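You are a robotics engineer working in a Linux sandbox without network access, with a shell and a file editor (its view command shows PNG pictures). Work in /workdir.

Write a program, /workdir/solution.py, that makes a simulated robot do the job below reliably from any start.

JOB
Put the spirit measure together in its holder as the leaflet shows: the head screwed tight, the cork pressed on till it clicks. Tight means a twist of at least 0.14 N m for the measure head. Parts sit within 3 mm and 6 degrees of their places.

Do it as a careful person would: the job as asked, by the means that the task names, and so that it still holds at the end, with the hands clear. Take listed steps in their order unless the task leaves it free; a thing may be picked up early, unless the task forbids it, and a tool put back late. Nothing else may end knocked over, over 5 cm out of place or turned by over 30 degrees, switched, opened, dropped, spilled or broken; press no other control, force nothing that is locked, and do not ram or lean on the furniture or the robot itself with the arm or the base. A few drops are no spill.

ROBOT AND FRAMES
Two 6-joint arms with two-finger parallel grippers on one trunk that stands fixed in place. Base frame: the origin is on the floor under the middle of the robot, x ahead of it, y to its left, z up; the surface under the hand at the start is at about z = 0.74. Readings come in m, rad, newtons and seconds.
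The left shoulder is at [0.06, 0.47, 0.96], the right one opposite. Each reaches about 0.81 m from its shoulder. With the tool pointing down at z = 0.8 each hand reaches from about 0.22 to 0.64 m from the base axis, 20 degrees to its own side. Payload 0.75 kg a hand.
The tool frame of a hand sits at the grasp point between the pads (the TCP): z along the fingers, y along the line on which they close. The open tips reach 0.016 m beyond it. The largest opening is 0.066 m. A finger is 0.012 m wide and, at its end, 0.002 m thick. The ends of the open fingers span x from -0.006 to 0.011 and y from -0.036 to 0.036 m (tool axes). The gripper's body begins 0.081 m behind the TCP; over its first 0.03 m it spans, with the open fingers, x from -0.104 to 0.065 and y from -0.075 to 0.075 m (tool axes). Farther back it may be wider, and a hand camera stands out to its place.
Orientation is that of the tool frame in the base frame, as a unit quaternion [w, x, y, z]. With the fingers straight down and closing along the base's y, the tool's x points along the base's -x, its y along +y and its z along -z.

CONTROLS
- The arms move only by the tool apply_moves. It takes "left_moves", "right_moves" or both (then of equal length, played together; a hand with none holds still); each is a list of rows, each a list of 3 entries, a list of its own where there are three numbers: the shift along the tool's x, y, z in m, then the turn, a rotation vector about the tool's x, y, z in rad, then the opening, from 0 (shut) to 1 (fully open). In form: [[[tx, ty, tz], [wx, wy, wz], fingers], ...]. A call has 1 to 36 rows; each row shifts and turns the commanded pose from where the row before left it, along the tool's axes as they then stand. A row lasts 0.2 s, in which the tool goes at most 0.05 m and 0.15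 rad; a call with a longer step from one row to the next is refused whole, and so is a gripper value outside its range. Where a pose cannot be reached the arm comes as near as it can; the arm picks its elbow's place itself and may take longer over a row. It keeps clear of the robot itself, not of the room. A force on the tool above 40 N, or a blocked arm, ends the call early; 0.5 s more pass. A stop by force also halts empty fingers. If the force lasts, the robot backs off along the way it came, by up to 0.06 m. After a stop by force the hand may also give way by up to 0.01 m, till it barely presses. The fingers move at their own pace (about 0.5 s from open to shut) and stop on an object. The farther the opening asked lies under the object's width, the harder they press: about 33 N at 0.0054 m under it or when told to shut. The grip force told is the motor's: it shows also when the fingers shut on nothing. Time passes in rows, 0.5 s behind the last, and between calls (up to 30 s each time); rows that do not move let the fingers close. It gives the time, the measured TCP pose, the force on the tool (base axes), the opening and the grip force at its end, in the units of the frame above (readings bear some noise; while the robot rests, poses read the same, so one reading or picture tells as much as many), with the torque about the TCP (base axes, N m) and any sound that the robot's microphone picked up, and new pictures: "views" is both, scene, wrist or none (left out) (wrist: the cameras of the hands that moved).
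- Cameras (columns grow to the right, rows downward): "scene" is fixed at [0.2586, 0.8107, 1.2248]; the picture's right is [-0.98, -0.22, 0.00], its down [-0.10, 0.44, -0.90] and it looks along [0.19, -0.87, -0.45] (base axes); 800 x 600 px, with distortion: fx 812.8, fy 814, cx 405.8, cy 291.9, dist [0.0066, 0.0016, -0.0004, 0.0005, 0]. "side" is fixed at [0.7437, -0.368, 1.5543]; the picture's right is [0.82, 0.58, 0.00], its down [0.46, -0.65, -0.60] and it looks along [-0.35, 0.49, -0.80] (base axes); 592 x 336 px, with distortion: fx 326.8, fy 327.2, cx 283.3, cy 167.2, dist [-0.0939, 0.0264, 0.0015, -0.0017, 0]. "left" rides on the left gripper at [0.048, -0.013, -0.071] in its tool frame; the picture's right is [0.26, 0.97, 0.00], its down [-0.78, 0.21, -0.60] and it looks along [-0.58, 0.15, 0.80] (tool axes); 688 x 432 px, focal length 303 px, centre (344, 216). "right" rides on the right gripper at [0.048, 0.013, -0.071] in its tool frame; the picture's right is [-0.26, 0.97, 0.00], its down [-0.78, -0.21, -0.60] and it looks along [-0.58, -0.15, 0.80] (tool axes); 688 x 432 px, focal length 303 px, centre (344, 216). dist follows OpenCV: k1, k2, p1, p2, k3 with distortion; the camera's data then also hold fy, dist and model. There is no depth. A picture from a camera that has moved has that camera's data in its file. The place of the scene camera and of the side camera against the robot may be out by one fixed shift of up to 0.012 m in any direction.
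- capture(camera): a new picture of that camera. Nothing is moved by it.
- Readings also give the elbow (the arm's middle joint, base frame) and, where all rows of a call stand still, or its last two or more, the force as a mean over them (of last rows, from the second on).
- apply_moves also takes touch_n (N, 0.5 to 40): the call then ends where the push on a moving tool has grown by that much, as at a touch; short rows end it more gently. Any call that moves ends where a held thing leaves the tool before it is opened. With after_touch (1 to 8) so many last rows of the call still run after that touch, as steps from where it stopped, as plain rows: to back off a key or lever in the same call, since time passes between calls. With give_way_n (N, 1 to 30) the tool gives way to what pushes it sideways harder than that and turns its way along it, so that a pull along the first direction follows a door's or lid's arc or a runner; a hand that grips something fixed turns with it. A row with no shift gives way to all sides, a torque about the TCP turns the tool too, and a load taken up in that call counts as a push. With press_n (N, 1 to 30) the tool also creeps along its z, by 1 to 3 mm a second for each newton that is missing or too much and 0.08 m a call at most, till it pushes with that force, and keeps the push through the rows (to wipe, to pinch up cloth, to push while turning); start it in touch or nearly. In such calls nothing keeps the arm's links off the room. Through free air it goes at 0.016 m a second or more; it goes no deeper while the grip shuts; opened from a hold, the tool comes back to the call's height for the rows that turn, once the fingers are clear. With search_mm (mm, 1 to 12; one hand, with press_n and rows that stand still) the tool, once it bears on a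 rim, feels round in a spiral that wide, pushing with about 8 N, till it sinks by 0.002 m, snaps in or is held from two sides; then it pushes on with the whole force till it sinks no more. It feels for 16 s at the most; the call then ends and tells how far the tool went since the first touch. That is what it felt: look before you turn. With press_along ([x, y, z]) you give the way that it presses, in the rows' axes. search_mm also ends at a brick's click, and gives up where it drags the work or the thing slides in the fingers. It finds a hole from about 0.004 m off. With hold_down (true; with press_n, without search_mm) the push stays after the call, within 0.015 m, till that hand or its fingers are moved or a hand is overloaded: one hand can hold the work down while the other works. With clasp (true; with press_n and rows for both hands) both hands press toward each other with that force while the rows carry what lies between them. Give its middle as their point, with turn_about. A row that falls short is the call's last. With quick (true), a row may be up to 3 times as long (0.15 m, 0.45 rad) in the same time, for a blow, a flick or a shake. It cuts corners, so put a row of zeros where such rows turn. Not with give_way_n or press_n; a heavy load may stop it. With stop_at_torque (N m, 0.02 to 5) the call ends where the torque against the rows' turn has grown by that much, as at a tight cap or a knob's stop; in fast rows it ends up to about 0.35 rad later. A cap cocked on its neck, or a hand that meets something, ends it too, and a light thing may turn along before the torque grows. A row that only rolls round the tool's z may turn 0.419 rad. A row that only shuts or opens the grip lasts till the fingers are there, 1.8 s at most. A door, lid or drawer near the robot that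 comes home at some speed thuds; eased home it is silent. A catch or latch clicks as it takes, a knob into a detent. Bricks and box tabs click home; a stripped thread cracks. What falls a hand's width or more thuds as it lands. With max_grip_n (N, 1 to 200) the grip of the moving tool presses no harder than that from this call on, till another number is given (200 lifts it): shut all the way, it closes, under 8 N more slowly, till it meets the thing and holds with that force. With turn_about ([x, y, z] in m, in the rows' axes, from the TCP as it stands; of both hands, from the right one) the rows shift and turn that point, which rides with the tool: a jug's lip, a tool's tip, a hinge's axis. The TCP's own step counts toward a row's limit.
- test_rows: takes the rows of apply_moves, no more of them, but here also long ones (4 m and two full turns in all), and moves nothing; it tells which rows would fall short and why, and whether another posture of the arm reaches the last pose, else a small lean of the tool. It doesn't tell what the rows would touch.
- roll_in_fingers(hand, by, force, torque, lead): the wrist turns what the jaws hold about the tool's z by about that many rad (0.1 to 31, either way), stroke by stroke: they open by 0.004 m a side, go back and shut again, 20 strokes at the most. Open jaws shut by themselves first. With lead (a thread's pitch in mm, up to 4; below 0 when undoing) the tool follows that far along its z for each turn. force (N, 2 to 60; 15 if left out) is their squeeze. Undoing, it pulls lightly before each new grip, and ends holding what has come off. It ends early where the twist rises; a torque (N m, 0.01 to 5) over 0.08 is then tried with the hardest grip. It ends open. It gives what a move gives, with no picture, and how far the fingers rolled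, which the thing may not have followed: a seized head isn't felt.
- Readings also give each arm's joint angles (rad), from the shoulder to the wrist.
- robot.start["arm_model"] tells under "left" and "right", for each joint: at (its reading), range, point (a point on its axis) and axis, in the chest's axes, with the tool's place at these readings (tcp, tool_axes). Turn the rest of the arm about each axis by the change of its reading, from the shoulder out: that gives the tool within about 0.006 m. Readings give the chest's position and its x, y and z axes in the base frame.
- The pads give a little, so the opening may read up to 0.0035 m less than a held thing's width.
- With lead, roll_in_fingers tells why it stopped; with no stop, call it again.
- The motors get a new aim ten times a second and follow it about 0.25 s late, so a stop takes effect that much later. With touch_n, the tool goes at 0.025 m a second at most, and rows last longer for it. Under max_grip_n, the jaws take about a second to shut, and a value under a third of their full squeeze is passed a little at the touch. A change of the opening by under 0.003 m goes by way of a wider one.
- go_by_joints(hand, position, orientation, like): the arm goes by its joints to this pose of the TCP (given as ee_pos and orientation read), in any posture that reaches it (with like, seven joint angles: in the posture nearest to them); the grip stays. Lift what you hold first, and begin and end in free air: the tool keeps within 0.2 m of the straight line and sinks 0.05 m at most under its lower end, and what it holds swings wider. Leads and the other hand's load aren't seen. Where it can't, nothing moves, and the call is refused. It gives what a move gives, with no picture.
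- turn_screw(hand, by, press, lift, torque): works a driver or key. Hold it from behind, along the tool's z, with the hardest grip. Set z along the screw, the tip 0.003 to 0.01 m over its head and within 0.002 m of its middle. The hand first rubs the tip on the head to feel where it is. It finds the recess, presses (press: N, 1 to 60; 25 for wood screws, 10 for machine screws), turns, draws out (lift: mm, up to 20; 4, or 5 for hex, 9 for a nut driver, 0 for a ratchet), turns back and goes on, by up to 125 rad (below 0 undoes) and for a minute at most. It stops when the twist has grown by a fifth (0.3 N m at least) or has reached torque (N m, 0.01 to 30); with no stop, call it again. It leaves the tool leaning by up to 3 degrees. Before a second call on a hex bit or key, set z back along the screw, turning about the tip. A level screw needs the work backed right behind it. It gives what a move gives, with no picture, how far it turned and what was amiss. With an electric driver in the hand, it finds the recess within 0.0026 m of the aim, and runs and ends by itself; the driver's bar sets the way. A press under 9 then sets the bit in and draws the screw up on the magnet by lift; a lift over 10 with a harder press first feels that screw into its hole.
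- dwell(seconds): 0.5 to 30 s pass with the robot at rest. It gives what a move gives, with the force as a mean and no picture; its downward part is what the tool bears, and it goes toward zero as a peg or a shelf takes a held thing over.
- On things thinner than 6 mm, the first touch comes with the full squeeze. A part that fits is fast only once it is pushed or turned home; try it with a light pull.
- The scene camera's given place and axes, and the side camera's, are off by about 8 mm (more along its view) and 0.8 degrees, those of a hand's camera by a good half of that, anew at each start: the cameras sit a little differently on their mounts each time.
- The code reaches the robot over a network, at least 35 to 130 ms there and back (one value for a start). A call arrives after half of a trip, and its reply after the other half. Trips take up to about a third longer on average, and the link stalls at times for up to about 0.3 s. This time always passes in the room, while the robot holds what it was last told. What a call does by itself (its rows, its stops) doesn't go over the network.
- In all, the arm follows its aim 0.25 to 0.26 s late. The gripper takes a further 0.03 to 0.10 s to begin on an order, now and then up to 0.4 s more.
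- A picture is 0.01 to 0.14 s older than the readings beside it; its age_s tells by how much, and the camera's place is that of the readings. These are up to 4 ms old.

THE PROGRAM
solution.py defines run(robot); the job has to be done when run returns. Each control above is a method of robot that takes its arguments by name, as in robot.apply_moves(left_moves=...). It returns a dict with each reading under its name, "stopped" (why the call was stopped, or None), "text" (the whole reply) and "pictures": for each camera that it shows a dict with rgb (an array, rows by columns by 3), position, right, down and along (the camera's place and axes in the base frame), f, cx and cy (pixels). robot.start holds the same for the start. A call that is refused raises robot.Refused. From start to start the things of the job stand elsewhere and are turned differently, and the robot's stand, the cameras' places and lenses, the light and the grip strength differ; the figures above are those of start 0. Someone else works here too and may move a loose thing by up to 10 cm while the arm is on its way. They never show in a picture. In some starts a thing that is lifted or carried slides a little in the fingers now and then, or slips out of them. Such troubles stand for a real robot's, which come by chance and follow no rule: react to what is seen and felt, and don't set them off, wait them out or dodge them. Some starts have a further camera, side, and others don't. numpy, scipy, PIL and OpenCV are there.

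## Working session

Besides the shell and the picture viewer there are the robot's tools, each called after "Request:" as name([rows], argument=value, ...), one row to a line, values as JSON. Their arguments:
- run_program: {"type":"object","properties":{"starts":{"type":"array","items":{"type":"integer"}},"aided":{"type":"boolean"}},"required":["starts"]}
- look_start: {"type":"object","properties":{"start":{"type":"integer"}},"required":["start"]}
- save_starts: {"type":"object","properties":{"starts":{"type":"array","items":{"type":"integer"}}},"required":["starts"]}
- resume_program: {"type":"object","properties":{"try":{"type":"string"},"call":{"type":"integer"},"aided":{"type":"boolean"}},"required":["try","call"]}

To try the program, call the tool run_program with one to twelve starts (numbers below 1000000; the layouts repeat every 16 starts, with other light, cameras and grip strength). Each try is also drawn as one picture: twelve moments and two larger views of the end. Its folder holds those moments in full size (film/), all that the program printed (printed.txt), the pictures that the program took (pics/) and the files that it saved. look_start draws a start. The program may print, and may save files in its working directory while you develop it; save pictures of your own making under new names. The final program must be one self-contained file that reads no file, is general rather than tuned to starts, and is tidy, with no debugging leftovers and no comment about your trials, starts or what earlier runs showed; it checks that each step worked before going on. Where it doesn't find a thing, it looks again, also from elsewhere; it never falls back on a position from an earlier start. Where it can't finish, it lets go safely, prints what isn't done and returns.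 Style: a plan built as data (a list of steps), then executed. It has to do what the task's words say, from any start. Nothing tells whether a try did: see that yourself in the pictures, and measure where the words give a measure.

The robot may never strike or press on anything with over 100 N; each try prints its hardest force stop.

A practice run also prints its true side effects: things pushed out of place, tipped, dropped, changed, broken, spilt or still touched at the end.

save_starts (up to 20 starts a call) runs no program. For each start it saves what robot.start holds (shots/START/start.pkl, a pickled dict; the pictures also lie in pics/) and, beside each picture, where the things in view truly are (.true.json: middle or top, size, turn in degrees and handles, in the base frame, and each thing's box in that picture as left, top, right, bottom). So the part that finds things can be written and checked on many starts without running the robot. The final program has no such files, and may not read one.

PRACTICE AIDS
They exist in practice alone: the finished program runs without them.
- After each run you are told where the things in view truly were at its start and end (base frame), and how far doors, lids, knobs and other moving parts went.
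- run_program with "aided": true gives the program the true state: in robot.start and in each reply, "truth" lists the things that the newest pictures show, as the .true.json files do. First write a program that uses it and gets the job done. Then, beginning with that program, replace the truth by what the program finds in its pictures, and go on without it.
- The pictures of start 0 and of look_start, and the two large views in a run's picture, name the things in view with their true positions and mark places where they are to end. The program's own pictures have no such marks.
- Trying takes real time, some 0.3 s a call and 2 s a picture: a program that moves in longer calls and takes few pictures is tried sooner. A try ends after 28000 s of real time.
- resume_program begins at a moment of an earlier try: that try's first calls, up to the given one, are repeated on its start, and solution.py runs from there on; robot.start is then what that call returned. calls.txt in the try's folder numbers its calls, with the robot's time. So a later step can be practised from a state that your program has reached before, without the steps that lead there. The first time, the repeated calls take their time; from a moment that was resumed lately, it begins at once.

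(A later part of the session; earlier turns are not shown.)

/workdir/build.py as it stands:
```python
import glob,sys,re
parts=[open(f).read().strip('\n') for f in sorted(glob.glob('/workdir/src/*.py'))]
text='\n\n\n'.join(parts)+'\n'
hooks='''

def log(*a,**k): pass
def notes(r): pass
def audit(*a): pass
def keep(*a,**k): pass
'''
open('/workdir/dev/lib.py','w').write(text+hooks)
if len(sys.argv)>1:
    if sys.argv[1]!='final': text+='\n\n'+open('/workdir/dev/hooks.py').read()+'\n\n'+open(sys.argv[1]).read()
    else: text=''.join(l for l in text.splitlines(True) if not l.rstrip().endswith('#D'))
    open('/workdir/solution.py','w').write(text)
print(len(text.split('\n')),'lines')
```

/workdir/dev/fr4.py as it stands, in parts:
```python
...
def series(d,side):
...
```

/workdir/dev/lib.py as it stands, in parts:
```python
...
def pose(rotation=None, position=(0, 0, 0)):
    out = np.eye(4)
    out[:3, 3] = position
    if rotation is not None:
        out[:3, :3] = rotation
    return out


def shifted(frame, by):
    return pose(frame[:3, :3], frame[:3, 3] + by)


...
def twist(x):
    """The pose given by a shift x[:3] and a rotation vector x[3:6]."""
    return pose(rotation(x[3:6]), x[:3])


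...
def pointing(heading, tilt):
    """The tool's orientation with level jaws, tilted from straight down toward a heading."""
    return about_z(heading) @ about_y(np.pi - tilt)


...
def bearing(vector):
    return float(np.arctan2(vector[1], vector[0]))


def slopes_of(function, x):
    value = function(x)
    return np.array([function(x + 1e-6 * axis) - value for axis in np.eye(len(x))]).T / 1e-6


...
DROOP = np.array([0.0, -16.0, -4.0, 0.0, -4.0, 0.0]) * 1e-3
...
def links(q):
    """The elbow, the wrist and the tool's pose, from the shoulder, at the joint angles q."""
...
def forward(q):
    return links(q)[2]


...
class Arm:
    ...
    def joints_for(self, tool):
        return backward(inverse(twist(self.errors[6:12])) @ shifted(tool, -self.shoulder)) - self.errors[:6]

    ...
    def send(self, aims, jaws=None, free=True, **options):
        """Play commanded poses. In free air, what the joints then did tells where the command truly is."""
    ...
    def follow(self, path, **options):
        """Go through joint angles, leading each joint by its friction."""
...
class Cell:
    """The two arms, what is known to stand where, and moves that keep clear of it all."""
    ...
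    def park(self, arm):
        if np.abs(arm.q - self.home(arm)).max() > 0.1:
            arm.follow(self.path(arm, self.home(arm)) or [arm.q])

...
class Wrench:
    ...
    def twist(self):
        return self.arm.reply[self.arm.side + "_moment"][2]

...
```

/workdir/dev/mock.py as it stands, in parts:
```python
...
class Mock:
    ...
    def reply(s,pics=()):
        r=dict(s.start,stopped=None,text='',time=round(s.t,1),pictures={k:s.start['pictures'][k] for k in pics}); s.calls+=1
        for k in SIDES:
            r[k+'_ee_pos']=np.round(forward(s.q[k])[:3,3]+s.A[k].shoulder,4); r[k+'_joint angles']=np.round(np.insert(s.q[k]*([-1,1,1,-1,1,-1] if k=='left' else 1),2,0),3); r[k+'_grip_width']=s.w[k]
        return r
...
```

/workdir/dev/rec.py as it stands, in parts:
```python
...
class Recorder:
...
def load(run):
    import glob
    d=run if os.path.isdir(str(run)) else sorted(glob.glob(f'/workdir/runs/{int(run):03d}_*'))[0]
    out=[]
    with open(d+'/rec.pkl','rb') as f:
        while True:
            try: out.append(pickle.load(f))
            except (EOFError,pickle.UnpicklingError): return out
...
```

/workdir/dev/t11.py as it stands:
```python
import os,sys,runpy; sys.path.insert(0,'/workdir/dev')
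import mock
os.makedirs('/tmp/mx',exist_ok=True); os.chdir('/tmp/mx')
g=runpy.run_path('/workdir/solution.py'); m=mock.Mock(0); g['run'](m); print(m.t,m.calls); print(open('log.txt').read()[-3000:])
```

```bash
cd /workdir/dev; cat > fr5.py <<'E'
from fr4 import *
d,side=sys.argv[1:3]; S=[s for s in series(d,side) if s[1]]
a,b=map(int,sys.argv[3:5]); s0=S[a]
for s in S[a+1:b]: print('%.1f'%s[0],'cmd',(s[2]-s0[2])*1e3,'q',(s[3]-s0[3])*1e3,'xc',(s[5]-s0[5])*1e3,'x',(s[4]-s0[4])*1e3,'F',s[7])
E
python fr5.py 025_start0 right 0 165 | cut -c1-200 | awk 'NR<=55 || NR>=81'
```

```text
6.8 cmd [  0.8   0.2  -0.4  -0.1   0.2   0.1] q [ -0.0   0.1   0.6  -0.1  -2.0   0.0] xc [ -0.4   0.3  -0.0] x [  0.2   0.1  -0.1] F [ -7.9  -7.3  -0.3]
7.6 cmd [  1.5   0.4  -0.8  -0.1   0.3   0.3] q [ -0.0   3.9  -7.9   0.7  -1.1  -2.0] xc [ -0.8   0.7  -0.0] x [  0.9   1.2   0.8] F [ -7.6  -8.8  -0.2]
8.4 cmd [  2.3   0.6  -1.2  -0.2   0.5   0.4] q [ -0.1   3.9  -7.8   2.5  -1.2  -2.0] xc [ -1.2   1.0  -0.0] x [  0.8   1.3   0.8] F [ -1.0  -1.1   1.2]
9.2 cmd [  3.0   0.9  -1.5  -0.3   0.7   0.5] q [ -0.1   4.2  -7.9   2.5  -1.7  -2.0] xc [ -1.5   1.4  -0.0] x [  0.9   1.4   0.7] F [ -5.0  -6.6   0.3]
10.1 cmd [  3.8   1.1  -1.9  -0.3   0.8   0.6] q [ -0.1   4.3  -8.0   2.6  -2.0  -2.0] xc [ -1.9   1.7  -0.0] x [  0.9   1.5   0.7] F [ -3.8  -6.0   0.8]
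10.9 cmd [  4.5   1.3  -2.3  -0.4   1.0   0.8] q [ -0.1   4.3  -8.0   2.6  -2.0  -2.0] xc [ -2.3   2.1  -0.0] x [  0.9   1.5   0.7] F [ -0.5  -1.2   1.1]
11.7 cmd [  5.3   1.5  -2.7  -0.4   1.1   0.9] q [  0.1   4.4  -7.7   2.8  -2.2  -2.0] xc [ -2.7   2.4  -0.1] x [  0.8   1.6   0.5] F [  0.1  -0.5   1.6]
12.6 cmd [  6.0   1.7  -3.1  -0.5   1.3   1.0] q [  2.2   4.8  -7.0   1.8  -5.1   0.0] xc [ -3.1   2.8  -0.1] x [  0.0   2.4   0.3] F [ -0.1   0.0   0.7]
13.4 cmd [  6.8   1.9  -3.5  -0.6   1.5   1.1] q [  1.8   6.6  -9.4  11.9  -4.0 -14.0] xc [ -3.5   3.1  -0.1] x [ -0.8   3.2   0.4] F [  1.0   1.6   2.3]
14.3 cmd [  7.5   2.2  -3.9  -0.6   1.6   1.3] q [  1.8   6.5  -8.3  12.0  -4.3 -14.0] xc [ -3.9   3.5  -0.1] x [ -0.9   3.1   0.1] F [  1.4   0.8   2.2]
15.3 cmd [  8.3   2.4  -4.2  -0.7   1.8   1.4] q [  1.9   6.8  -7.6  12.1  -6.1 -14.0] xc [ -4.3   3.8  -0.1] x [ -0.8   3.3  -0.3] F [ -2.1  -1.6   0.9]
16.1 cmd [  9.0   2.6  -4.6  -0.8   2.0   1.5] q [  2.0   7.1  -7.7  12.2  -6.3 -14.0] xc [ -4.7   4.1  -0.1] x [ -0.8   3.4  -0.4] F [ -2.1  -2.2   1.3]
16.9 cmd [  9.8   2.8  -5.0  -0.8   2.1   1.6] q [  2.1   7.1  -7.6  12.3  -6.2 -14.0] xc [ -5.0   4.5  -0.1] x [ -0.9   3.4  -0.5] F [ -1.0  -2.1   0.6]
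17.7 cmd [ 10.5   3.0  -5.4  -0.9   2.3   1.8] q [  3.7   7.1  -7.4  14.0  -5.4 -10.0] xc [ -5.4   4.8  -0.1] x [ -2.2   4.2  -0.6] F [ -0.9  -2.8   0.6]
18.6 cmd [  9.8   2.8  -5.0  -0.8   2.1   1.6] q [  3.8   7.1  -7.2  14.1  -5.3 -10.0] xc [ -5.0   4.5  -0.1] x [ -2.3   4.2  -0.7] F [ -0.9  -2.6   1.1]
19.4 cmd [  9.0   2.6  -4.6  -0.8   2.0   1.5] q [  3.8   7.2  -7.1  14.2  -5.7 -10.0] xc [ -4.7   4.1  -0.1] x [ -2.3   4.3  -0.8] F [ -2.4  -3.8   0.3]
20.2 cmd [  8.3   2.4  -4.3  -0.7   1.8   1.4] q [  3.8   7.4  -7.7  14.1  -5.1 -10.0] xc [ -4.3   3.8  -0.1] x [ -2.3   4.3  -0.8] F [ -4.0  -4.8  -1.0]
21.1 cmd [  7.5   2.2  -3.9  -0.6   1.6   1.3] q [  3.8   7.5  -7.7  14.1  -5.6 -10.0] xc [ -3.9   3.5  -0.1] x [ -2.2   4.4  -0.8] F [ -3.8  -4.5   0.1]
21.9 cmd [  6.8   2.0  -3.5  -0.6   1.5   1.1] q [  3.8   7.5  -7.7  14.1  -5.6 -12.0] xc [ -3.5   3.1  -0.1] x [ -2.2   4.4  -0.8] F [ -4.9  -5.7   0.1]
22.7 cmd [  6.0   1.7  -3.1  -0.5   1.3   1.0] q [  2.9   7.6  -7.8  13.0  -6.4 -14.0] xc [ -3.1   2.8  -0.1] x [ -1.4   4.0  -0.8] F [ -1.9  -0.7   1.2]
23.5 cmd [  5.3   1.5  -2.7  -0.5   1.2   0.9] q [  2.6   7.8  -7.5  14.5  -6.3 -14.0] xc [ -2.7   2.4  -0.1] x [ -1.4   3.9  -1.0] F [ -0.7  -0.5   1.7]
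24.6 cmd [  4.5   1.3  -2.3  -0.4   1.0   0.8] q [  1.9   7.8  -7.3  13.8  -6.5 -17.0] xc [ -2.3   2.1  -0.0] x [ -0.9   3.5  -1.1] F [  0.4   2.0   1.3]
25.4 cmd [  3.8   1.1  -2.0  -0.3   0.8   0.6] q [  1.8   7.6  -0.9  13.8 -10.2 -12.0] xc [ -1.9   1.7  -0.0] x [ -1.2   2.8  -3.2] F [  4.6   3.9   1.8]
26.2 cmd [  3.0   0.9  -1.6  -0.3   0.7   0.5] q [  1.8   7.7  -0.4  13.6 -10.3 -12.0] xc [ -1.5   1.4  -0.0] x [ -1.2   2.7  -3.5] F [  2.2   1.9   0.7]
27.0 cmd [  2.3   0.7  -1.2  -0.2   0.5   0.4] q [  1.6   7.8  -0.1  13.4 -10.5 -12.0] xc [ -1.2   1.0  -0.0] x [ -1.1   2.6  -3.7] F [  2.1   2.2   1.2]
27.9 cmd [  1.5   0.5  -0.8  -0.1   0.3   0.3] q [  0.2   8.3  -0.5  14.5 -10.0 -12.0] xc [ -0.8   0.7  -0.0] x [ -0.5   2.1  -3.9] F [ -2.0  -2.4   0.9]
28.7 cmd [  0.8   0.2  -0.4  -0.1   0.2   0.1] q [  0.1   8.4  -0.5  14.4 -10.2 -12.0] xc [ -0.4   0.4  -0.0] x [ -0.4   2.1  -3.9] F [ -2.8  -2.6   0.9]
29.5 cmd [ -0.0   0.0  -0.1  -0.0   0.0   0.0] q [ -1.1   8.4  -0.9  13.1 -11.0 -12.0] xc [  0.0   0.0  -0.0] x [  0.6   1.6  -3.7] F [ -3.9  -3.2  -0.1]
30.3 cmd [ -0.0   2.1  -0.2   0.1   0.0  -0.1] q [ -1.1   8.5  -1.0  13.0 -11.2 -12.0] xc [ -0.0  -0.0  -1.4] x [  0.7   1.6  -3.7] F [ -0.4  -1.6   0.4]
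31.2 cmd [ -0.1   4.3  -0.3   0.2  -0.0  -0.3] q [ -2.5   7.9   3.2  17.1 -16.1 -17.0] xc [ -0.0  -0.1  -2.8] x [  1.1   1.3  -4.4] F [  2.6   4.0   2.0]
32.2 cmd [ -0.1   6.4  -0.4   0.4  -0.0  -0.4] q [ -2.7   7.9  -3.0   9.8  -3.5  -7.0] xc [ -0.1  -0.2  -4.2] x [  1.1   0.3  -3.5] F [ -3.1  -3.2   1.3]
33.0 cmd [ -0.2   8.5  -0.5   0.5  -0.0  -0.6] q [ -3.1   9.6  -5.2  13.4  -4.3 -10.0] xc [ -0.1  -0.2  -5.7] x [  1.2   0.6  -3.4] F [ -1.2  -1.0   1.4]
33.9 cmd [ -0.2  10.6  -0.6   0.6  -0.0  -0.7] q [ -2.6  10.0  -2.0  14.0 -12.2 -10.0] xc [ -0.1  -0.3  -7.1] x [  1.5   1.2  -4.1] F [  2.0   2.8   2.5]
34.7 cmd [ -0.3  12.7  -0.7   0.7  -0.0  -0.9] q [ -2.8  10.2  -2.0  14.7  -8.4 -12.0] xc [ -0.1  -0.3  -8.5] x [  1.1   0.8  -4.7] F [ -4.2  -3.9   1.2]
35.5 cmd [ -0.3  14.8  -0.8   0.8  -0.1  -1.0] q [ -3.6  10.8  -2.5  16.7  -7.5 -14.0] xc [ -0.2  -0.4  -9.9] x [  1.1   0.7  -4.9] F [  0.2   0.3   1.8]
36.4 cmd [ -0.4  16.9  -1.0   0.9  -0.1  -1.2] q [ -3.8  10.7  -0.7  18.4  -9.4 -15.0] xc [ -0.2  -0.5 -11.3] x [  1.1   0.6  -5.3] F [  1.1   2.2   2.1]
37.2 cmd [ -0.4  19.0  -1.1   1.1  -0.1  -1.3] q [ -4.0  11.2   2.4  20.0 -13.2 -15.0] xc [ -0.2  -0.5 -12.7] x [  1.2   0.6  -6.5] F [  1.6   1.2   2.3]
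38.0 cmd [ -0.5  21.2  -1.2   1.2  -0.1  -1.5] q [ -3.8  15.0   4.3  18.0 -15.0 -19.0] xc [ -0.3  -0.6 -14.1] x [  1.2   0.1  -9.8] F [ -3.1  -3.0   1.3]
38.8 cmd [ -0.5  23.3  -1.3   1.3  -0.1  -1.6] q [ -5.3  19.8   3.1  22.0 -12.2 -21.0] xc [ -0.3  -0.7 -15.5] x [  1.2  -0.3 -12.8] F [ -5.8  -4.8   0.5]
39.7 cmd [ -0.6  25.4  -1.5   1.4  -0.1  -1.8] q [ -5.1  21.7   1.8  15.0 -11.4  -9.0] xc [ -0.3  -0.7 -17.0] x [  1.7  -0.9 -13.8] F [ -4.9  -6.5  -0.5]
40.5 cmd [ -0.6  27.5  -1.6   1.5  -0.1  -1.9] q [ -4.6  25.2   1.3  12.7 -12.2  -9.0] xc [ -0.4  -0.8 -18.4] x [  1.8  -1.0 -16.0] F [ -6.6  -7.3   0.7]
41.3 cmd [ -0.7  29.6  -1.7   1.6  -0.1  -2.1] q [ -4.6  25.3   1.4  12.7 -12.3  -9.0] xc [ -0.4  -0.9 -19.8] x [  1.8  -1.0 -16.1] F [ -3.4  -4.1   0.6]
42.1 cmd [ -0.7  31.8  -1.8   1.7  -0.1  -2.2] q [ -4.6  25.4   2.2  12.5 -15.1  -9.0] xc [ -0.5  -1.0 -21.2] x [  2.1  -0.9 -16.2] F [  2.5   1.9   2.0]
43.0 cmd [ -0.8  33.9  -2.0   1.9  -0.1  -2.4] q [ -5.4  29.2   1.9  15.6 -14.3  -9.0] xc [ -0.5  -1.1 -22.6] x [  1.8  -1.0 -18.7] F [ -3.9  -3.4   1.0]
43.8 cmd [ -0.8  36.0  -2.1   2.0  -0.1  -2.5] q [ -5.3  29.4   2.3  15.7 -14.4  -9.0] xc [ -0.6  -1.1 -24.0] x [  1.7  -1.0 -19.0] F [  0.5  -0.5   1.2]
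44.6 cmd [ -0.8  38.1  -2.2   2.1  -0.1  -2.7] q [ -4.5  33.7   1.6  13.4 -14.1  -9.0] xc [ -0.6  -1.2 -25.4] x [  1.4  -1.2 -21.7] F [ -4.2  -4.1   1.8]
45.5 cmd [ -0.9  40.2  -2.4   2.2  -0.1  -2.8] q [ -4.4  33.9   2.0  13.4 -14.4  -9.0] xc [ -0.7  -1.3 -26.8] x [  1.4  -1.2 -22.0] F [ -1.0  -1.0   1.6]
46.3 cmd [ -0.9  42.4  -2.5   2.3  -0.1  -3.0] q [ -4.5  36.5   3.2  13.8 -15.2  -9.0] xc [ -0.7  -1.4 -28.2] x [  1.3  -1.3 -24.3] F [ -2.9  -3.8   1.1]
47.1 cmd [ -1.0  44.5  -2.6   2.4  -0.1  -3.1] q [ -5.5  40.4   2.6  15.6 -14.9  -9.0] xc [ -0.8  -1.5 -29.6] x [  1.4  -1.6 -26.7] F [ -4.8  -5.7   0.4]
48.0 cmd [ -1.0  46.6  -2.8   2.5  -0.1  -3.3] q [ -4.7  45.3   0.1  13.6 -10.3  -9.0] xc [ -0.8  -1.6 -31.1] x [  0.8  -1.9 -29.6] F [ -7.6  -8.8   0.1]
48.8 cmd [ -1.1  48.7  -2.9   2.6  -0.1  -3.4] q [ -4.7  45.5  -0.5  13.5  -9.8  -9.0] xc [ -0.9  -1.7 -32.5] x [  0.8  -1.9 -29.6] F [ -1.6  -3.7   1.4]
49.6 cmd [ -1.1  50.8  -3.0   2.7  -0.1  -3.5] q [ -4.7  45.4   0.6  13.5 -12.3  -9.0] xc [ -1.0  -1.8 -33.9] x [  1.0  -1.8 -29.7] F [  1.7   1.9   2.2]
50.4 cmd [ -1.2  53.0  -3.2   2.8  -0.1  -3.7] q [ -5.0  48.0   0.1  13.5 -11.3 -10.0] xc [ -1.0  -1.9 -35.3] x [  1.0  -2.0 -31.4] F [ -4.3  -5.7  -0.1]
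51.2 cmd [ -1.2  55.1  -3.3   2.9  -0.1  -3.8] q [ -4.9  48.1   0.4  13.5 -11.5 -10.0] xc [ -1.1  -2.0 -36.7] x [  1.0  -2.0 -31.6] F [ -2.9  -3.5   1.1]
52.1 cmd [ -1.2  53.0  -3.2   2.8  -0.1  -3.7] q [ -5.4  51.1  -1.7  16.1  -8.8 -10.0] xc [ -1.0  -1.9 -35.3] x [  0.5  -2.1 -32.9] F [ -6.5  -8.0   0.8]
73.7 cmd [  0.1   0.6   0.3  -0.2   0.6   0.2] q [ -4.3  44.8  -6.1   7.5  -7.2  -5.0] xc [ -0.1  -0.1  -0.6] x [  1.5  -1.5 -27.2] F [  6.8   7.4  -1.8]
74.5 cmd [  0.1   0.8   1.4  -0.3   0.9   0.4] q [ -4.2  44.4  -5.5   7.7  -7.5  -5.0] xc [ -0.3  -0.3  -1.3] x [  1.4  -1.5 -27.1] F [  4.3   5.0  -2.5]
75.3 cmd [  0.2   0.9   2.5  -0.4   1.1   0.5] q [ -4.3  44.1  -2.8   7.6  -7.0  -5.0] xc [ -0.5  -0.5  -1.9] x [  1.0  -2.1 -28.1] F [  9.2  10.4  -1.2]
76.2 cmd [  0.2   1.1   3.6  -0.5   1.4   0.6] q [ -4.2  44.0  -2.8   7.7  -6.7  -5.0] xc [ -0.7  -0.6  -2.5] x [  0.9  -2.1 -28.0] F [  8.7  10.6  -0.5]
77.0 cmd [  0.3   1.3   4.7  -0.6   1.6   0.7] q [ -3.8  41.9   5.1   7.5 -11.8  -5.0] xc [ -0.9  -0.8  -3.1] x [  0.5  -2.5 -29.3] F [  3.1   5.5  -2.5]
77.8 cmd [  0.4   1.5   5.8  -0.7   1.9   0.8] q [ -3.9  41.5   5.0   7.4 -11.5  -5.0] xc [ -1.1  -1.0  -3.8] x [  0.5  -2.6 -29.1] F [  8.3   9.3  -1.2]
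78.7 cmd [  0.4   1.6   6.9  -0.8   2.1   0.9] q [ -3.2  39.8  11.6   5.5 -11.9  -5.0] xc [ -1.3  -1.1  -4.4] x [ -0.4  -3.5 -30.6] F [  9.4  10.5  -0.9]
79.5 cmd [  0.5   1.8   8.1  -1.0   2.4   1.1] q [ -2.8  38.2  13.4   3.5 -11.4  -3.0] xc [ -1.5  -1.3  -5.0] x [ -0.5  -3.6 -30.5] F [  2.2   1.6  -3.5]
80.3 cmd [  0.5   2.0   9.2  -1.1   2.6   1.2] q [ -3.5  37.5  13.7   5.6 -11.1  -3.0] xc [ -1.7  -1.5  -5.6] x [ -0.5  -3.6 -30.2] F [  4.6   4.3  -1.5]
81.1 cmd [  0.6   2.1  10.3  -1.2   2.9   1.3] q [ -3.5  37.2  13.3   5.7 -10.1  -3.0] xc [ -1.9  -1.7  -6.3] x [ -0.6  -3.7 -29.8] F [  5.5   5.7  -1.2]
82.0 cmd [  0.6   2.3  11.4  -1.3   3.1   1.4] q [ -3.5  36.9  13.0   5.8 -10.2  -3.0] xc [ -2.1  -1.8  -6.9] x [ -0.6  -3.6 -29.5] F [  5.6   6.2  -1.0]
82.8 cmd [  0.7   2.5  12.5  -1.4   3.4   1.5] q [ -3.5  36.8  12.7   5.8  -9.9  -3.0] xc [ -2.3  -2.0  -7.5] x [ -0.6  -3.6 -29.3] F [  6.2   7.3  -0.8]
83.7 cmd [  0.8   2.6  13.6  -1.5   3.6   1.6] q [ -3.8  36.7  12.7  19.4  -4.6 -17.0] xc [ -2.5  -2.2  -8.1] x [ -2.4  -3.1 -29.4] F [ -0.3   1.0  -2.5]
84.5 cmd [  0.8   2.8  14.7  -1.6   3.9   1.7] q [ -3.8  36.4  12.2  19.4  -4.2 -19.0] xc [ -2.7  -2.4  -8.8] x [ -2.4  -3.1 -29.0] F [  3.7   3.0  -2.7]
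85.4 cmd [  0.9   3.0  15.9  -1.7   4.1   1.8] q [ -4.1  36.5  11.7  13.9  -3.2  -9.0] xc [ -2.9  -2.6  -9.4] x [ -1.7  -3.7 -29.2] F [ -0.2  -0.2  -2.2]
86.2 cmd [  0.9   3.1  17.0  -1.8   4.4   2.0] q [ -3.9  36.4  11.0   8.3  -1.6  -5.0] xc [ -3.1  -2.7 -10.0] x [ -1.4  -4.1 -29.2] F [  4.1   4.8  -1.5]
87.1 cmd [  0.9   3.0  15.8  -1.7   4.1   1.8] q [ -3.9  36.3  10.7   8.3  -1.4  -3.0] xc [ -2.9  -2.6  -9.4] x [ -1.4  -4.1 -29.0] F [  0.5  -0.3  -1.2]
87.9 cmd [  0.8   2.8  14.7  -1.6   3.9   1.7] q [ -3.8  34.7  12.4   7.5  -2.2  -3.0] xc [ -2.7  -2.4  -8.8] x [ -1.3  -4.1 -28.7] F [  0.8  -0.6  -2.0]
88.7 cmd [  0.8   2.6  13.6  -1.5   3.7   1.6] q [ -3.5  34.1  12.8   7.1  -5.5  -3.0] xc [ -2.5  -2.2  -8.1] x [ -1.1  -3.8 -28.0] F [  7.7   7.5  -0.5]
89.5 cmd [  0.7   2.5  12.5  -1.4   3.4   1.5] q [ -3.4  34.1  12.8   7.2  -6.2  -3.0] xc [ -2.3  -2.0  -7.5] x [ -1.1  -3.7 -27.9] F [  3.8   3.8   0.4]
90.4 cmd [  0.6   2.3  11.3  -1.3   3.2   1.4] q [ -3.7  34.0   9.8   6.8  -5.1  -3.0] xc [ -2.1  -1.8  -6.9] x [ -0.6  -3.5 -26.7] F [ -2.2  -2.4  -1.9]
91.2 cmd [  0.6   2.2  10.2  -1.2   2.9   1.3] q [ -3.4  34.1   3.9   7.2  -1.8  -3.0] xc [ -1.9  -1.7  -6.3] x [ -0.4  -2.6 -24.7] F [ -2.4  -4.4  -3.0]
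92.0 cmd [  0.5   2.0   9.1  -1.1   2.7   1.2] q [ -3.4  33.9   3.5   7.3  -1.5  -3.0] xc [ -1.7  -1.5  -5.6] x [ -0.4  -2.6 -24.4] F [  1.9   2.7  -1.1]
92.8 cmd [  0.5   1.8   8.0  -1.0   2.4   1.1] q [ -3.6  33.5  -0.0   7.0   2.3  -3.0] xc [ -1.5  -1.3  -5.0] x [ -0.3  -2.6 -23.1] F [  1.8   2.6  -0.2]
93.7 cmd [  0.4   1.7   6.9  -0.9   2.2   1.0] q [ -3.5  33.7   0.1   8.1  -5.3  -7.0] xc [ -1.3  -1.1  -4.4] x [  0.5  -1.7 -22.4] F [  1.9   2.2  -1.7]
94.5 cmd [  0.4   1.5   5.7  -0.8   1.9   0.8] q [ -3.5  33.6  -0.2   8.2  -5.0  -7.0] xc [ -1.1  -1.0  -3.8] x [  0.5  -1.7 -22.2] F [  1.8   2.1  -2.2]
95.3 cmd [  0.3   1.3   4.6  -0.6   1.7   0.7] q [ -3.4  33.5  -0.4   8.4  -4.8  -7.0] xc [ -0.9  -0.8  -3.1] x [  0.4  -1.6 -22.0] F [  0.3  -0.3  -1.1]
96.2 cmd [  0.2   1.2   3.5  -0.5   1.4   0.6] q [ -3.5  33.1  -1.3   8.3  -4.4  -7.0] xc [ -0.7  -0.6  -2.5] x [  0.5  -1.6 -21.4] F [ -0.4   0.5  -1.7]
97.1 cmd [  0.2   1.0   2.4  -0.4   1.2   0.5] q [ -3.5  32.8  -1.9   8.4  -4.5  -9.0] xc [ -0.5  -0.4  -1.9] x [  0.6  -1.5 -20.9] F [  5.0   4.8  -1.8]
97.9 cmd [  0.1   0.8   1.3  -0.3   0.9   0.4] q [ -3.3  32.8  -1.8   8.7  -7.4  -9.0] xc [ -0.3  -0.3  -1.3] x [  0.8  -1.1 -20.6] F [  4.7   4.0  -0.1]
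98.8 cmd [  0.1   0.7   0.2  -0.2   0.7   0.3] q [ -3.4  31.4  -0.0   9.0  -8.2  -9.0] xc [ -0.1  -0.1  -0.6] x [  0.8  -1.1 -20.4] F [  1.6   2.7  -1.8]
99.6 cmd [ -0.0   0.5  -0.9  -0.1   0.4   0.2] q [ -3.5  31.3  -0.5   8.9  -8.1  -9.0] xc [  0.1   0.1  -0.0] x [  0.9  -1.1 -20.1] F [  2.1   2.2  -2.5]
100.4 cmd [ -0.1   0.7  -1.3   1.0   0.6   0.2] q [ -2.4  30.2   0.5   6.3  -9.3  -9.0] xc [  0.0   0.2   0.1] x [  0.8  -0.9 -19.8] F [  1.5   1.6  -0.4]
101.2 cmd [ -0.1   0.9  -1.8   2.2   0.9   0.2] q [ -2.4  29.9   0.3   6.3  -9.1  -9.0] xc [ -0.1   0.3   0.1] x [  0.8  -0.9 -19.5] F [  2.5   1.4  -2.2]
102.2 cmd [ -0.2   1.1  -2.2   3.3   1.1   0.3] q [ -2.6  29.6   0.1   8.0  -8.3  -9.0] xc [ -0.1   0.4   0.2] x [  0.7  -1.0 -19.2] F [  0.4   1.3  -1.4]
103.0 cmd [ -0.2   1.2  -2.7   4.4   1.4   0.3] q [ -2.7  29.7  -0.8  11.7  -7.6 -10.0] xc [ -0.2   0.5   0.3] x [  0.4  -0.7 -18.8] F [  1.3   1.5  -1.1]
103.8 cmd [ -0.3   1.4  -3.1   5.6   1.6   0.4] q [ -2.9  29.7  -1.3  11.5  -8.3 -10.0] xc [ -0.2   0.6   0.3] x [  0.7  -0.6 -18.6] F [  1.5   1.6  -0.9]
104.6 cmd [ -0.3   1.6  -3.5   6.7   1.8   0.4] q [ -2.9  29.6  -1.5  11.5  -8.1 -10.0] xc [ -0.3   0.7   0.4] x [  0.7  -0.6 -18.4] F [  1.9   1.5  -0.6]
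105.4 cmd [ -0.4   1.8  -4.0   7.8   2.1   0.5] q [ -2.8  29.6  -2.0  16.7  -8.5 -12.0] xc [ -0.3   0.8   0.5] x [  0.3   0.0 -18.0] F [ -2.6  -3.1  -2.7]
106.3 cmd [ -0.4   2.0  -4.4   9.0   2.3   0.5] q [ -3.4  28.8  -1.5  18.5  -8.8 -12.0] xc [ -0.4   0.9   0.5] x [  0.4   0.1 -17.6] F [ -0.9  -0.8  -1.9]
107.1 cmd [ -0.5   2.2  -4.9  10.1   2.5   0.6] q [ -3.3  28.6  -2.8  18.7  -7.6 -12.0] xc [ -0.5   1.1   0.6] x [  0.3   0.2 -17.0] F [ -0.4   0.6  -2.2]
108.0 cmd [ -0.6   2.3  -5.3  11.2   2.8   0.6] q [ -3.4  28.4  -3.3  18.6  -7.5 -12.0] xc [ -0.5   1.2   0.7] x [  0.4   0.2 -16.7] F [ -0.2   0.6  -1.6]
108.8 cmd [ -0.6   2.5  -5.7  12.4   3.0   0.7] q [ -3.7  28.7  -4.0  18.1  -7.4 -12.0] xc [ -0.6   1.3   0.7] x [  0.8   0.2 -16.7] F [  0.2  -0.8  -2.0]
109.6 cmd [ -0.7   2.7  -6.2  13.5   3.3   0.7] q [ -3.6  28.6  -4.4  23.2  -7.2 -14.0] xc [ -0.6   1.4   0.8] x [  0.3   0.7 -16.3] F [  1.1   2.2  -1.7]
110.4 cmd [ -0.6   2.5  -5.7  12.4   3.0   0.7] q [ -4.0  26.9  -2.2  26.0  -8.8 -14.0] xc [ -0.6   1.3   0.7] x [  0.2   0.8 -15.8] F [  1.9   1.5  -1.1]
111.3 cmd [ -0.6   2.3  -5.3  11.2   2.8   0.6] q [ -4.0  26.7  -2.7  26.0  -8.5 -14.0] xc [ -0.5   1.2   0.7] x [  0.2   0.8 -15.5] F [  1.5   3.7  -0.1]
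112.1 cmd [ -0.5   2.2  -4.9  10.1   2.5   0.6] q [ -4.0  26.5  -2.6  26.0  -8.5 -14.0] xc [ -0.5   1.1   0.6] x [  0.2   0.8 -15.4] F [  2.7   2.3  -0.1]
112.9 cmd [ -0.4   2.0  -4.4   9.0   2.3   0.5] q [ -4.1  26.4  -3.7  23.9  -6.3 -12.0] xc [ -0.4   0.9   0.5] x [  0.3   0.5 -15.2] F [ -2.5  -2.8  -1.6]
113.8 cmd [ -0.4   1.8  -4.0   7.8   2.1   0.5] q [ -4.1  26.3  -4.0  23.9  -6.1 -12.0] xc [ -0.3   0.8   0.5] x [  0.3   0.5 -15.0] F [  2.3   2.3  -0.2]
114.6 cmd [ -0.3   1.6  -3.5   6.7   1.8   0.4] q [ -4.1  26.2  -4.5  23.9  -6.2 -12.0] xc [ -0.3   0.7   0.4] x [  0.4   0.6 -14.7] F [ -2.7  -3.4  -2.2]
115.4 cmd [ -0.3   1.4  -3.1   5.6   1.6   0.4] q [ -4.1  26.3  -5.1  24.0  -6.9 -12.0] xc [ -0.2   0.6   0.3] x [  0.6   0.8 -14.4] F [ -2.5  -3.2  -1.3]
116.2 cmd [ -0.2   1.2  -2.7   4.4   1.3   0.3] q [ -4.1  26.4  -6.1  23.9  -6.6 -12.0] xc [ -0.2   0.5   0.3] x [  0.7   0.9 -14.1] F [ -2.1  -3.0  -1.4]
117.1 cmd [ -0.2   1.0  -2.2   3.3   1.1   0.3] q [ -4.1  26.2  -6.8  14.9  -3.4 -12.0] xc [ -0.1   0.4   0.2] x [  1.2  -0.1 -14.3] F [ -4.4  -5.1  -1.4]
117.9 cmd [ -0.1   0.9  -1.8   2.2   0.9   0.2] q [ -4.2  26.2  -7.8  14.7  -2.7 -12.0] xc [ -0.1   0.3   0.1] x [  1.3  -0.1 -14.0] F [ -2.7  -4.2  -1.8]
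118.7 cmd [ -0.1   0.7  -1.3   1.0   0.6   0.2] q [ -4.3  26.2  -8.2  14.6  -2.7 -12.0] xc [  0.0   0.2   0.1] x [  1.4  -0.1 -13.8] F [ -2.3  -1.0  -2.3]
119.6 cmd [  0.0   0.5  -0.9  -0.1   0.4   0.2] q [ -4.3  26.1  -8.8  14.7  -1.3 -12.0] xc [  0.1   0.1  -0.0] x [  1.3  -0.1 -13.7] F [ -0.3  -1.1  -0.3]
120.4 cmd [  0.0   0.5  -1.0  -0.2   1.6   0.3] q [ -4.3  26.1  -8.9  14.7  -1.2 -12.0] xc [ -0.1  -0.0  -0.1] x [  1.3  -0.1 -13.6] F [  0.1   0.1  -1.0]
121.3 cmd [  0.1   0.6  -1.1  -0.3   2.9   0.4] q [ -4.4  26.0  -9.3  14.6  -1.2 -12.0] xc [ -0.2  -0.1  -0.3] x [  1.4  -0.1 -13.4] F [  0.2   1.5  -1.0]
122.1 cmd [  0.1   0.6  -1.3  -0.4   4.1   0.5] q [ -4.2  25.8  -8.6  13.9  -2.4 -12.0] xc [ -0.4  -0.2  -0.4] x [  1.4  -0.1 -13.4] F [  4.6   5.0   0.0]
123.1 cmd [  0.2   0.7  -1.4  -0.6   5.3   0.7] q [ -4.1  25.7  -8.5  14.0  -2.2 -12.0] xc [ -0.6  -0.3  -0.6] x [  1.3  -0.1 -13.4] F [  6.3   5.7   1.4]
123.9 cmd [  0.2   0.7  -1.5  -0.7   6.6   0.8] q [ -4.1  25.5  -7.7  14.1  -2.3 -12.0] xc [ -0.7  -0.4  -0.7] x [  1.2  -0.2 -13.5] F [  4.4   4.6   0.2]
124.8 cmd [  0.2   0.7  -1.6  -0.8   7.8   0.9] q [ -4.1  25.5  -7.7  14.1  -2.3 -12.0] xc [ -0.9  -0.5  -0.8] x [  1.2  -0.2 -13.5] F [  4.3   4.4   0.0]
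125.6 cmd [  0.3   0.8  -1.7  -0.9   9.0   1.0] q [ -4.1  25.4  -7.5  14.1  -1.9 -12.0] xc [ -1.0  -0.5  -1.0] x [  1.1  -0.3 -13.6] F [  5.2   6.5   0.5]
126.4 cmd [  0.3   0.8  -1.9  -1.0  10.3   1.1] q [ -4.1  25.2  -7.0  14.2  -2.5 -12.0] xc [ -1.2  -0.6  -1.1] x [  1.1  -0.3 -13.6] F [  5.4   6.4   1.7]
127.2 cmd [  0.4   0.9  -2.0  -1.1  11.5   1.3] q [ -4.1  25.7  -8.3   8.1   7.6  -7.0] xc [ -1.3  -0.7  -1.2] x [  0.6  -1.5 -14.8] F [ -4.9  -6.0  -2.1]
128.1 cmd [  0.4   0.9  -2.1  -1.2  12.8   1.4] q [ -4.1  25.8  -9.4   8.0   8.0  -7.0] xc [ -1.5  -0.8  -1.4] x [  0.7  -1.4 -14.5] F [ -3.9  -4.8  -1.6]
128.9 cmd [  0.5   0.9  -2.2  -1.3  14.0   1.5] q [ -4.2  25.3 -10.1   8.0   8.9  -7.0] xc [ -1.6  -0.9  -1.5] x [  0.7  -1.5 -13.9] F [ -3.4  -4.3   0.1]
129.7 cmd [  0.5   1.0  -2.3  -1.4  15.2   1.6] q [ -4.2  25.3 -10.6   8.0   8.7  -7.0] xc [ -1.8  -1.0  -1.6] x [  0.8  -1.4 -13.6] F [ -3.8  -3.2  -1.2]
130.8 cmd [  0.5   1.0  -2.5  -1.5  16.5   1.8] q [ -3.8  23.4  -8.9   7.6   7.3  -7.0] xc [ -1.9  -1.1  -1.8] x [  0.8  -1.1 -13.1] F [ -2.6  -2.2  -0.8]
131.6 cmd [  0.6   1.1  -2.6  -1.6  17.7   1.9] q [ -3.7  23.4  -9.3   7.7   7.2  -7.0] xc [ -2.1  -1.2  -1.9] x [  0.8  -1.0 -12.9] F [ -3.0  -2.8  -1.3]
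132.4 cmd [  0.5   1.0  -2.5  -1.5  16.5   1.8] q [ -3.6  23.2  -9.6   6.9   7.4  -7.0] xc [ -1.9  -1.1  -1.8] x [  0.8  -1.0 -12.7] F [  0.6  -0.3  -1.2]
133.2 cmd [  0.5   1.0  -2.3  -1.4  15.2   1.6] q [ -3.6  23.2  -9.8   6.9   7.6  -7.0] xc [ -1.8  -1.0  -1.6] x [  0.8  -1.0 -12.6] F [  0.7   0.2  -1.4]
134.1 cmd [  0.5   0.9  -2.2  -1.3  14.0   1.5] q [ -3.6  23.0  -9.5   7.0   7.7  -7.0] xc [ -1.6  -0.9  -1.5] x [  0.7  -1.0 -12.6] F [  3.3   4.6   0.3]
134.9 cmd [  0.4   0.9  -2.1  -1.2  12.8   1.4] q [ -3.5  23.1  -9.4   7.0   7.6  -7.0] xc [ -1.5  -0.8  -1.4] x [  0.7  -1.0 -12.7] F [  3.3   3.6  -0.2]
135.7 cmd [  0.4   0.9  -2.0  -1.1  11.5   1.3] q [ -3.5  22.9  -8.8   7.1   7.0  -7.0] xc [ -1.3  -0.7  -1.2] x [  0.7  -1.0 -12.7] F [  3.7   4.1  -0.5]
136.6 cmd [  0.3   0.8  -1.9  -1.0  10.3   1.1] q [ -3.5  22.8  -8.7   7.1   7.5  -7.0] xc [ -1.2  -0.6  -1.1] x [  0.6  -1.1 -12.7] F [  3.9   3.9  -0.2]
137.4 cmd [  0.3   0.8  -1.7  -0.9   9.1   1.0] q [ -3.5  22.8  -8.7   7.1   7.5  -7.0] xc [ -1.0  -0.5  -1.0] x [  0.6  -1.1 -12.7] F [  0.8  -0.5  -0.5]
138.3 cmd [  0.2   0.7  -1.6  -0.8   7.8   0.9] q [ -3.6  23.0  -8.0   7.0   3.3  -7.0] xc [ -0.9  -0.5  -0.8] x [  1.1  -0.8 -12.7] F [  6.2   6.5   0.0]
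139.1 cmd [  0.2   0.7  -1.5  -0.7   6.6   0.8] q [ -3.5  22.8  -7.3   7.2   2.9  -7.0] xc [ -0.7  -0.4  -0.7] x [  1.0  -0.8 -12.8] F [  6.0   6.3   0.0]
140.0 cmd [  0.2   0.7  -1.4  -0.6   5.3   0.7] q [ -3.5  22.7  -6.7   7.3   1.7  -7.0] xc [ -0.6  -0.3  -0.6] x [  1.0  -0.8 -12.8] F [  2.8   2.4  -0.7]
140.8 cmd [  0.1   0.6  -1.3  -0.4   4.1   0.5] q [ -3.4  22.8  -7.6   7.3   2.8  -7.0] xc [ -0.4  -0.2  -0.4] x [  1.0  -0.7 -12.6] F [ -3.1  -4.0  -1.3]
141.6 cmd [  0.1   0.6  -1.2  -0.3   2.9   0.4] q [ -3.4  22.9  -8.5   7.4   3.3  -7.0] xc [ -0.2  -0.1  -0.3] x [  1.0  -0.6 -12.4] F [ -1.8  -2.4  -0.9]
142.4 cmd [  0.0   0.6  -1.0  -0.2   1.6   0.3] q [ -3.4  22.7  -8.3   7.3   2.1  -7.0] xc [ -0.1  -0.0  -0.2] x [  1.1  -0.6 -12.2] F [  0.1   0.6   0.0]
143.3 cmd [  0.0   0.5  -0.9  -0.1   0.4   0.2] q [ -3.3  22.5  -8.7   7.6   2.4  -7.0] xc [  0.1   0.1  -0.0] x [  1.0  -0.5 -11.9] F [  3.8   3.7  -0.2]
```

```bash
cd /workdir/dev; python - <<'E'
import rec
L=rec.load('../runs/025_start0')
print(L[10][1]); print(L[10][2]['text']); print(L[10][2].keys())
E
cat > /workdir/dev/tail6.py <<'E'
def precise(a):
    s=a.side; r=a.reply; ang=np.delete(r[s+'_joint angles'],2)*([-1,1,1,-1,1,-1] if s=='left' else 1)
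    def f(q):
        e,w,t=links(q); return np.r_[(e+a.shoulder-r[s+'_elbow'])/2.5e-4,(t[:3,3]+a.shoulder-r[s+'_ee_pos'])/0.5e-4,(q-ang)/0.6e-3]
    return ang-np.linalg.lstsq(slopes_of(f,ang),f(ang),rcond=None)[0]
def run(robot):
    robot=rec.Recorder(robot); cell=Cell(robot); l,r=cell.arms
    np.set_printoptions(precision=1,suppress=True,linewidth=220,formatter={'float':lambda v:'%5.1f'%v})
    cell.park(l); a=r
    tilt,xy=0.73,(0.48,0.08)
    goal=a.joints_for(pose(pointing(bearing(np.r_[xy,0]-a.shoulder)+0.2,tilt),(*xy,0.92)))
    a.follow([a.q+(goal-a.q)*k/12 for k in range(1,13)]); log('posture',a.q)
    a.send([forward(a.q+DROOP)]*3,free=False); q0=precise(a); p0=a.reading[:3,3].copy(); base=a.aim
    def go(aim,tag):
        a.send([aim]*3,free=False); log(tag,'q',(precise(a)-q0)*1e3,'x',(a.reading[:3,3]-p0)*1e3,'F',a.force,'M',np.array(a.reply['right_moment'])*10)
    for k in range(6): go(base,'still')
    for ax in (0,1):
        for v in [*range(1,8),*range(6,-8,-1),*range(-6,1)]: go(shifted(base,np.eye(3)[ax]*v*2e-4),'xyz'[ax]+' %5.1f'%(v*.2))
    for ax in (1,2):
        for v in [*range(1,8),*range(6,-8,-1),*range(-6,1)]: go(base@twist(np.eye(6)[3+ax]*v*2e-3),'r'+'xyz'[ax]+' %5.1f'%(v*2))
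E
cd /workdir; python build.py dev/tail6.py; cd dev; timeout 200 python t11.py | cut -c1-200 | tail -3
```

```text
{'right_moves': [[[-0.0001, 0.0005, 0.0001], [-0.0005, -0.0, -0.0005], 1.0]]}
time: 12.6
left_ee_pos: [0.3577, 0.4512, 1.0213]
left_orientation: [0.151, 0.146, 0.978, -0.021]
left_contact_force: [3.8, -0.7, 0.8]
left_moment: [0.04, 0.05, 0.01]
left_grip_width: 0.0661
left_grip_force: 0.1
left_joint angles: [0.007, -0.379, 0.0, 2.114, 0.091, 1.115, -0.318]
left_elbow: [0.0039, 0.47, 1.2609]
right_ee_pos: [0.4798, 0.0814, 0.9157]
right_orientation: [0.302, -0.496, 0.793, 0.187]
right_contact_force: [-0.1, 0.0, 0.7]
right_moment: [-0.12, 0.15, 0.06]
right_grip_width: 0.0661
right_grip_force: 0.1
right_joint angles: [0.874, 0.864, 0.0, 0.855, 0.239, 0.724, -0.365]
right_elbow: [0.2309, -0.2649, 1.11]
right joints allow a turn about the tool's z of: [3.316, -2.618]
chest position: [0.0001, 0.0001, 0.96]
chest axes: [[1.0, 0.0, 0.0], [0.0, 1.0, 0.0], [0.0, 0.0, 1.0]]
dict_keys(['stopped', 'text', 'time', 'left_ee_pos', 'left_orientation', 'left_contact_force', 'left_moment', 'left_grip_width', 'left_grip_force', 'left_joint angles', 'left_elbow', 'right_ee_pos', 'right_orientation', 'right_contact_force', 'right_moment', 'right_grip_width', 'right_grip_force', 'right_joint angles', 'right_elbow', "right joints allow a turn about the tool's z of", 'chest position', 'chest axes', 'pictures'])
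2063 lines
rz  -2.0 q [  0.1  -0.0   6.5   3.0  -5.3  -5.0] x [ -0.5  -0.2  -2.0] F [ -0.1  -0.2  -1.4] M [  0.3   0.1  -0.2]
rz   0.0 q [  0.1  -0.0   6.5   3.0  -5.3  -3.0] x [ -0.5  -0.2  -2.0] F [ -0.1  -0.2  -1.4] M [  0.3   0.1  -0.2]
```

Request:
run_program(starts=[0])

```text
start 0: the program ran to its end; ended at 153 s after 121 calls; force stops 0; side effects: none; picture: runs/026_start0/film.png
truly, at the start (base frame, m): measure body middle [0.409, 0.341, 0.787], turned -67.0 degrees; measure spring middle [0.558, 0.085, 0.751], turned 25.0 degrees; brass plunger middle [0.582, -0.217, 0.763], turned -53.0 degrees; red seal middle [0.395, -0.237, 0.76], turned -103.0 degrees; clear chamber middle [0.614, 0.22, 0.758], turned -66.0 degrees; measure head middle [0.389, 0.236, 0.765], turned 154.0 degrees; tapered cork middle [0.536, -0.01, 0.752], turned 179.0 degrees; draining board middle [0.409, -0.177, 0.751], turned -103.0 degrees
truly, at the end (base frame, m): measure body middle [0.409, 0.341, 0.787], turned -67.0 degrees; measure spring middle [0.558, 0.085, 0.751], turned 25.0 degrees; brass plunger middle [0.582, -0.217, 0.763], turned -53.0 degrees; red seal middle [0.395, -0.237, 0.76], turned -103.0 degrees; clear chamber middle [0.614, 0.22, 0.758], turned -66.0 degrees; measure head middle [0.389, 0.236, 0.765], turned 154.0 degrees; tapered cork middle [0.536, -0.01, 0.752], turned 179.0 degrees; leaflet middle [0.78, 0.072, 0.873], turned -92.0 degrees; draining board middle [0.409, -0.177, 0.751], turned -103.0 degrees
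```

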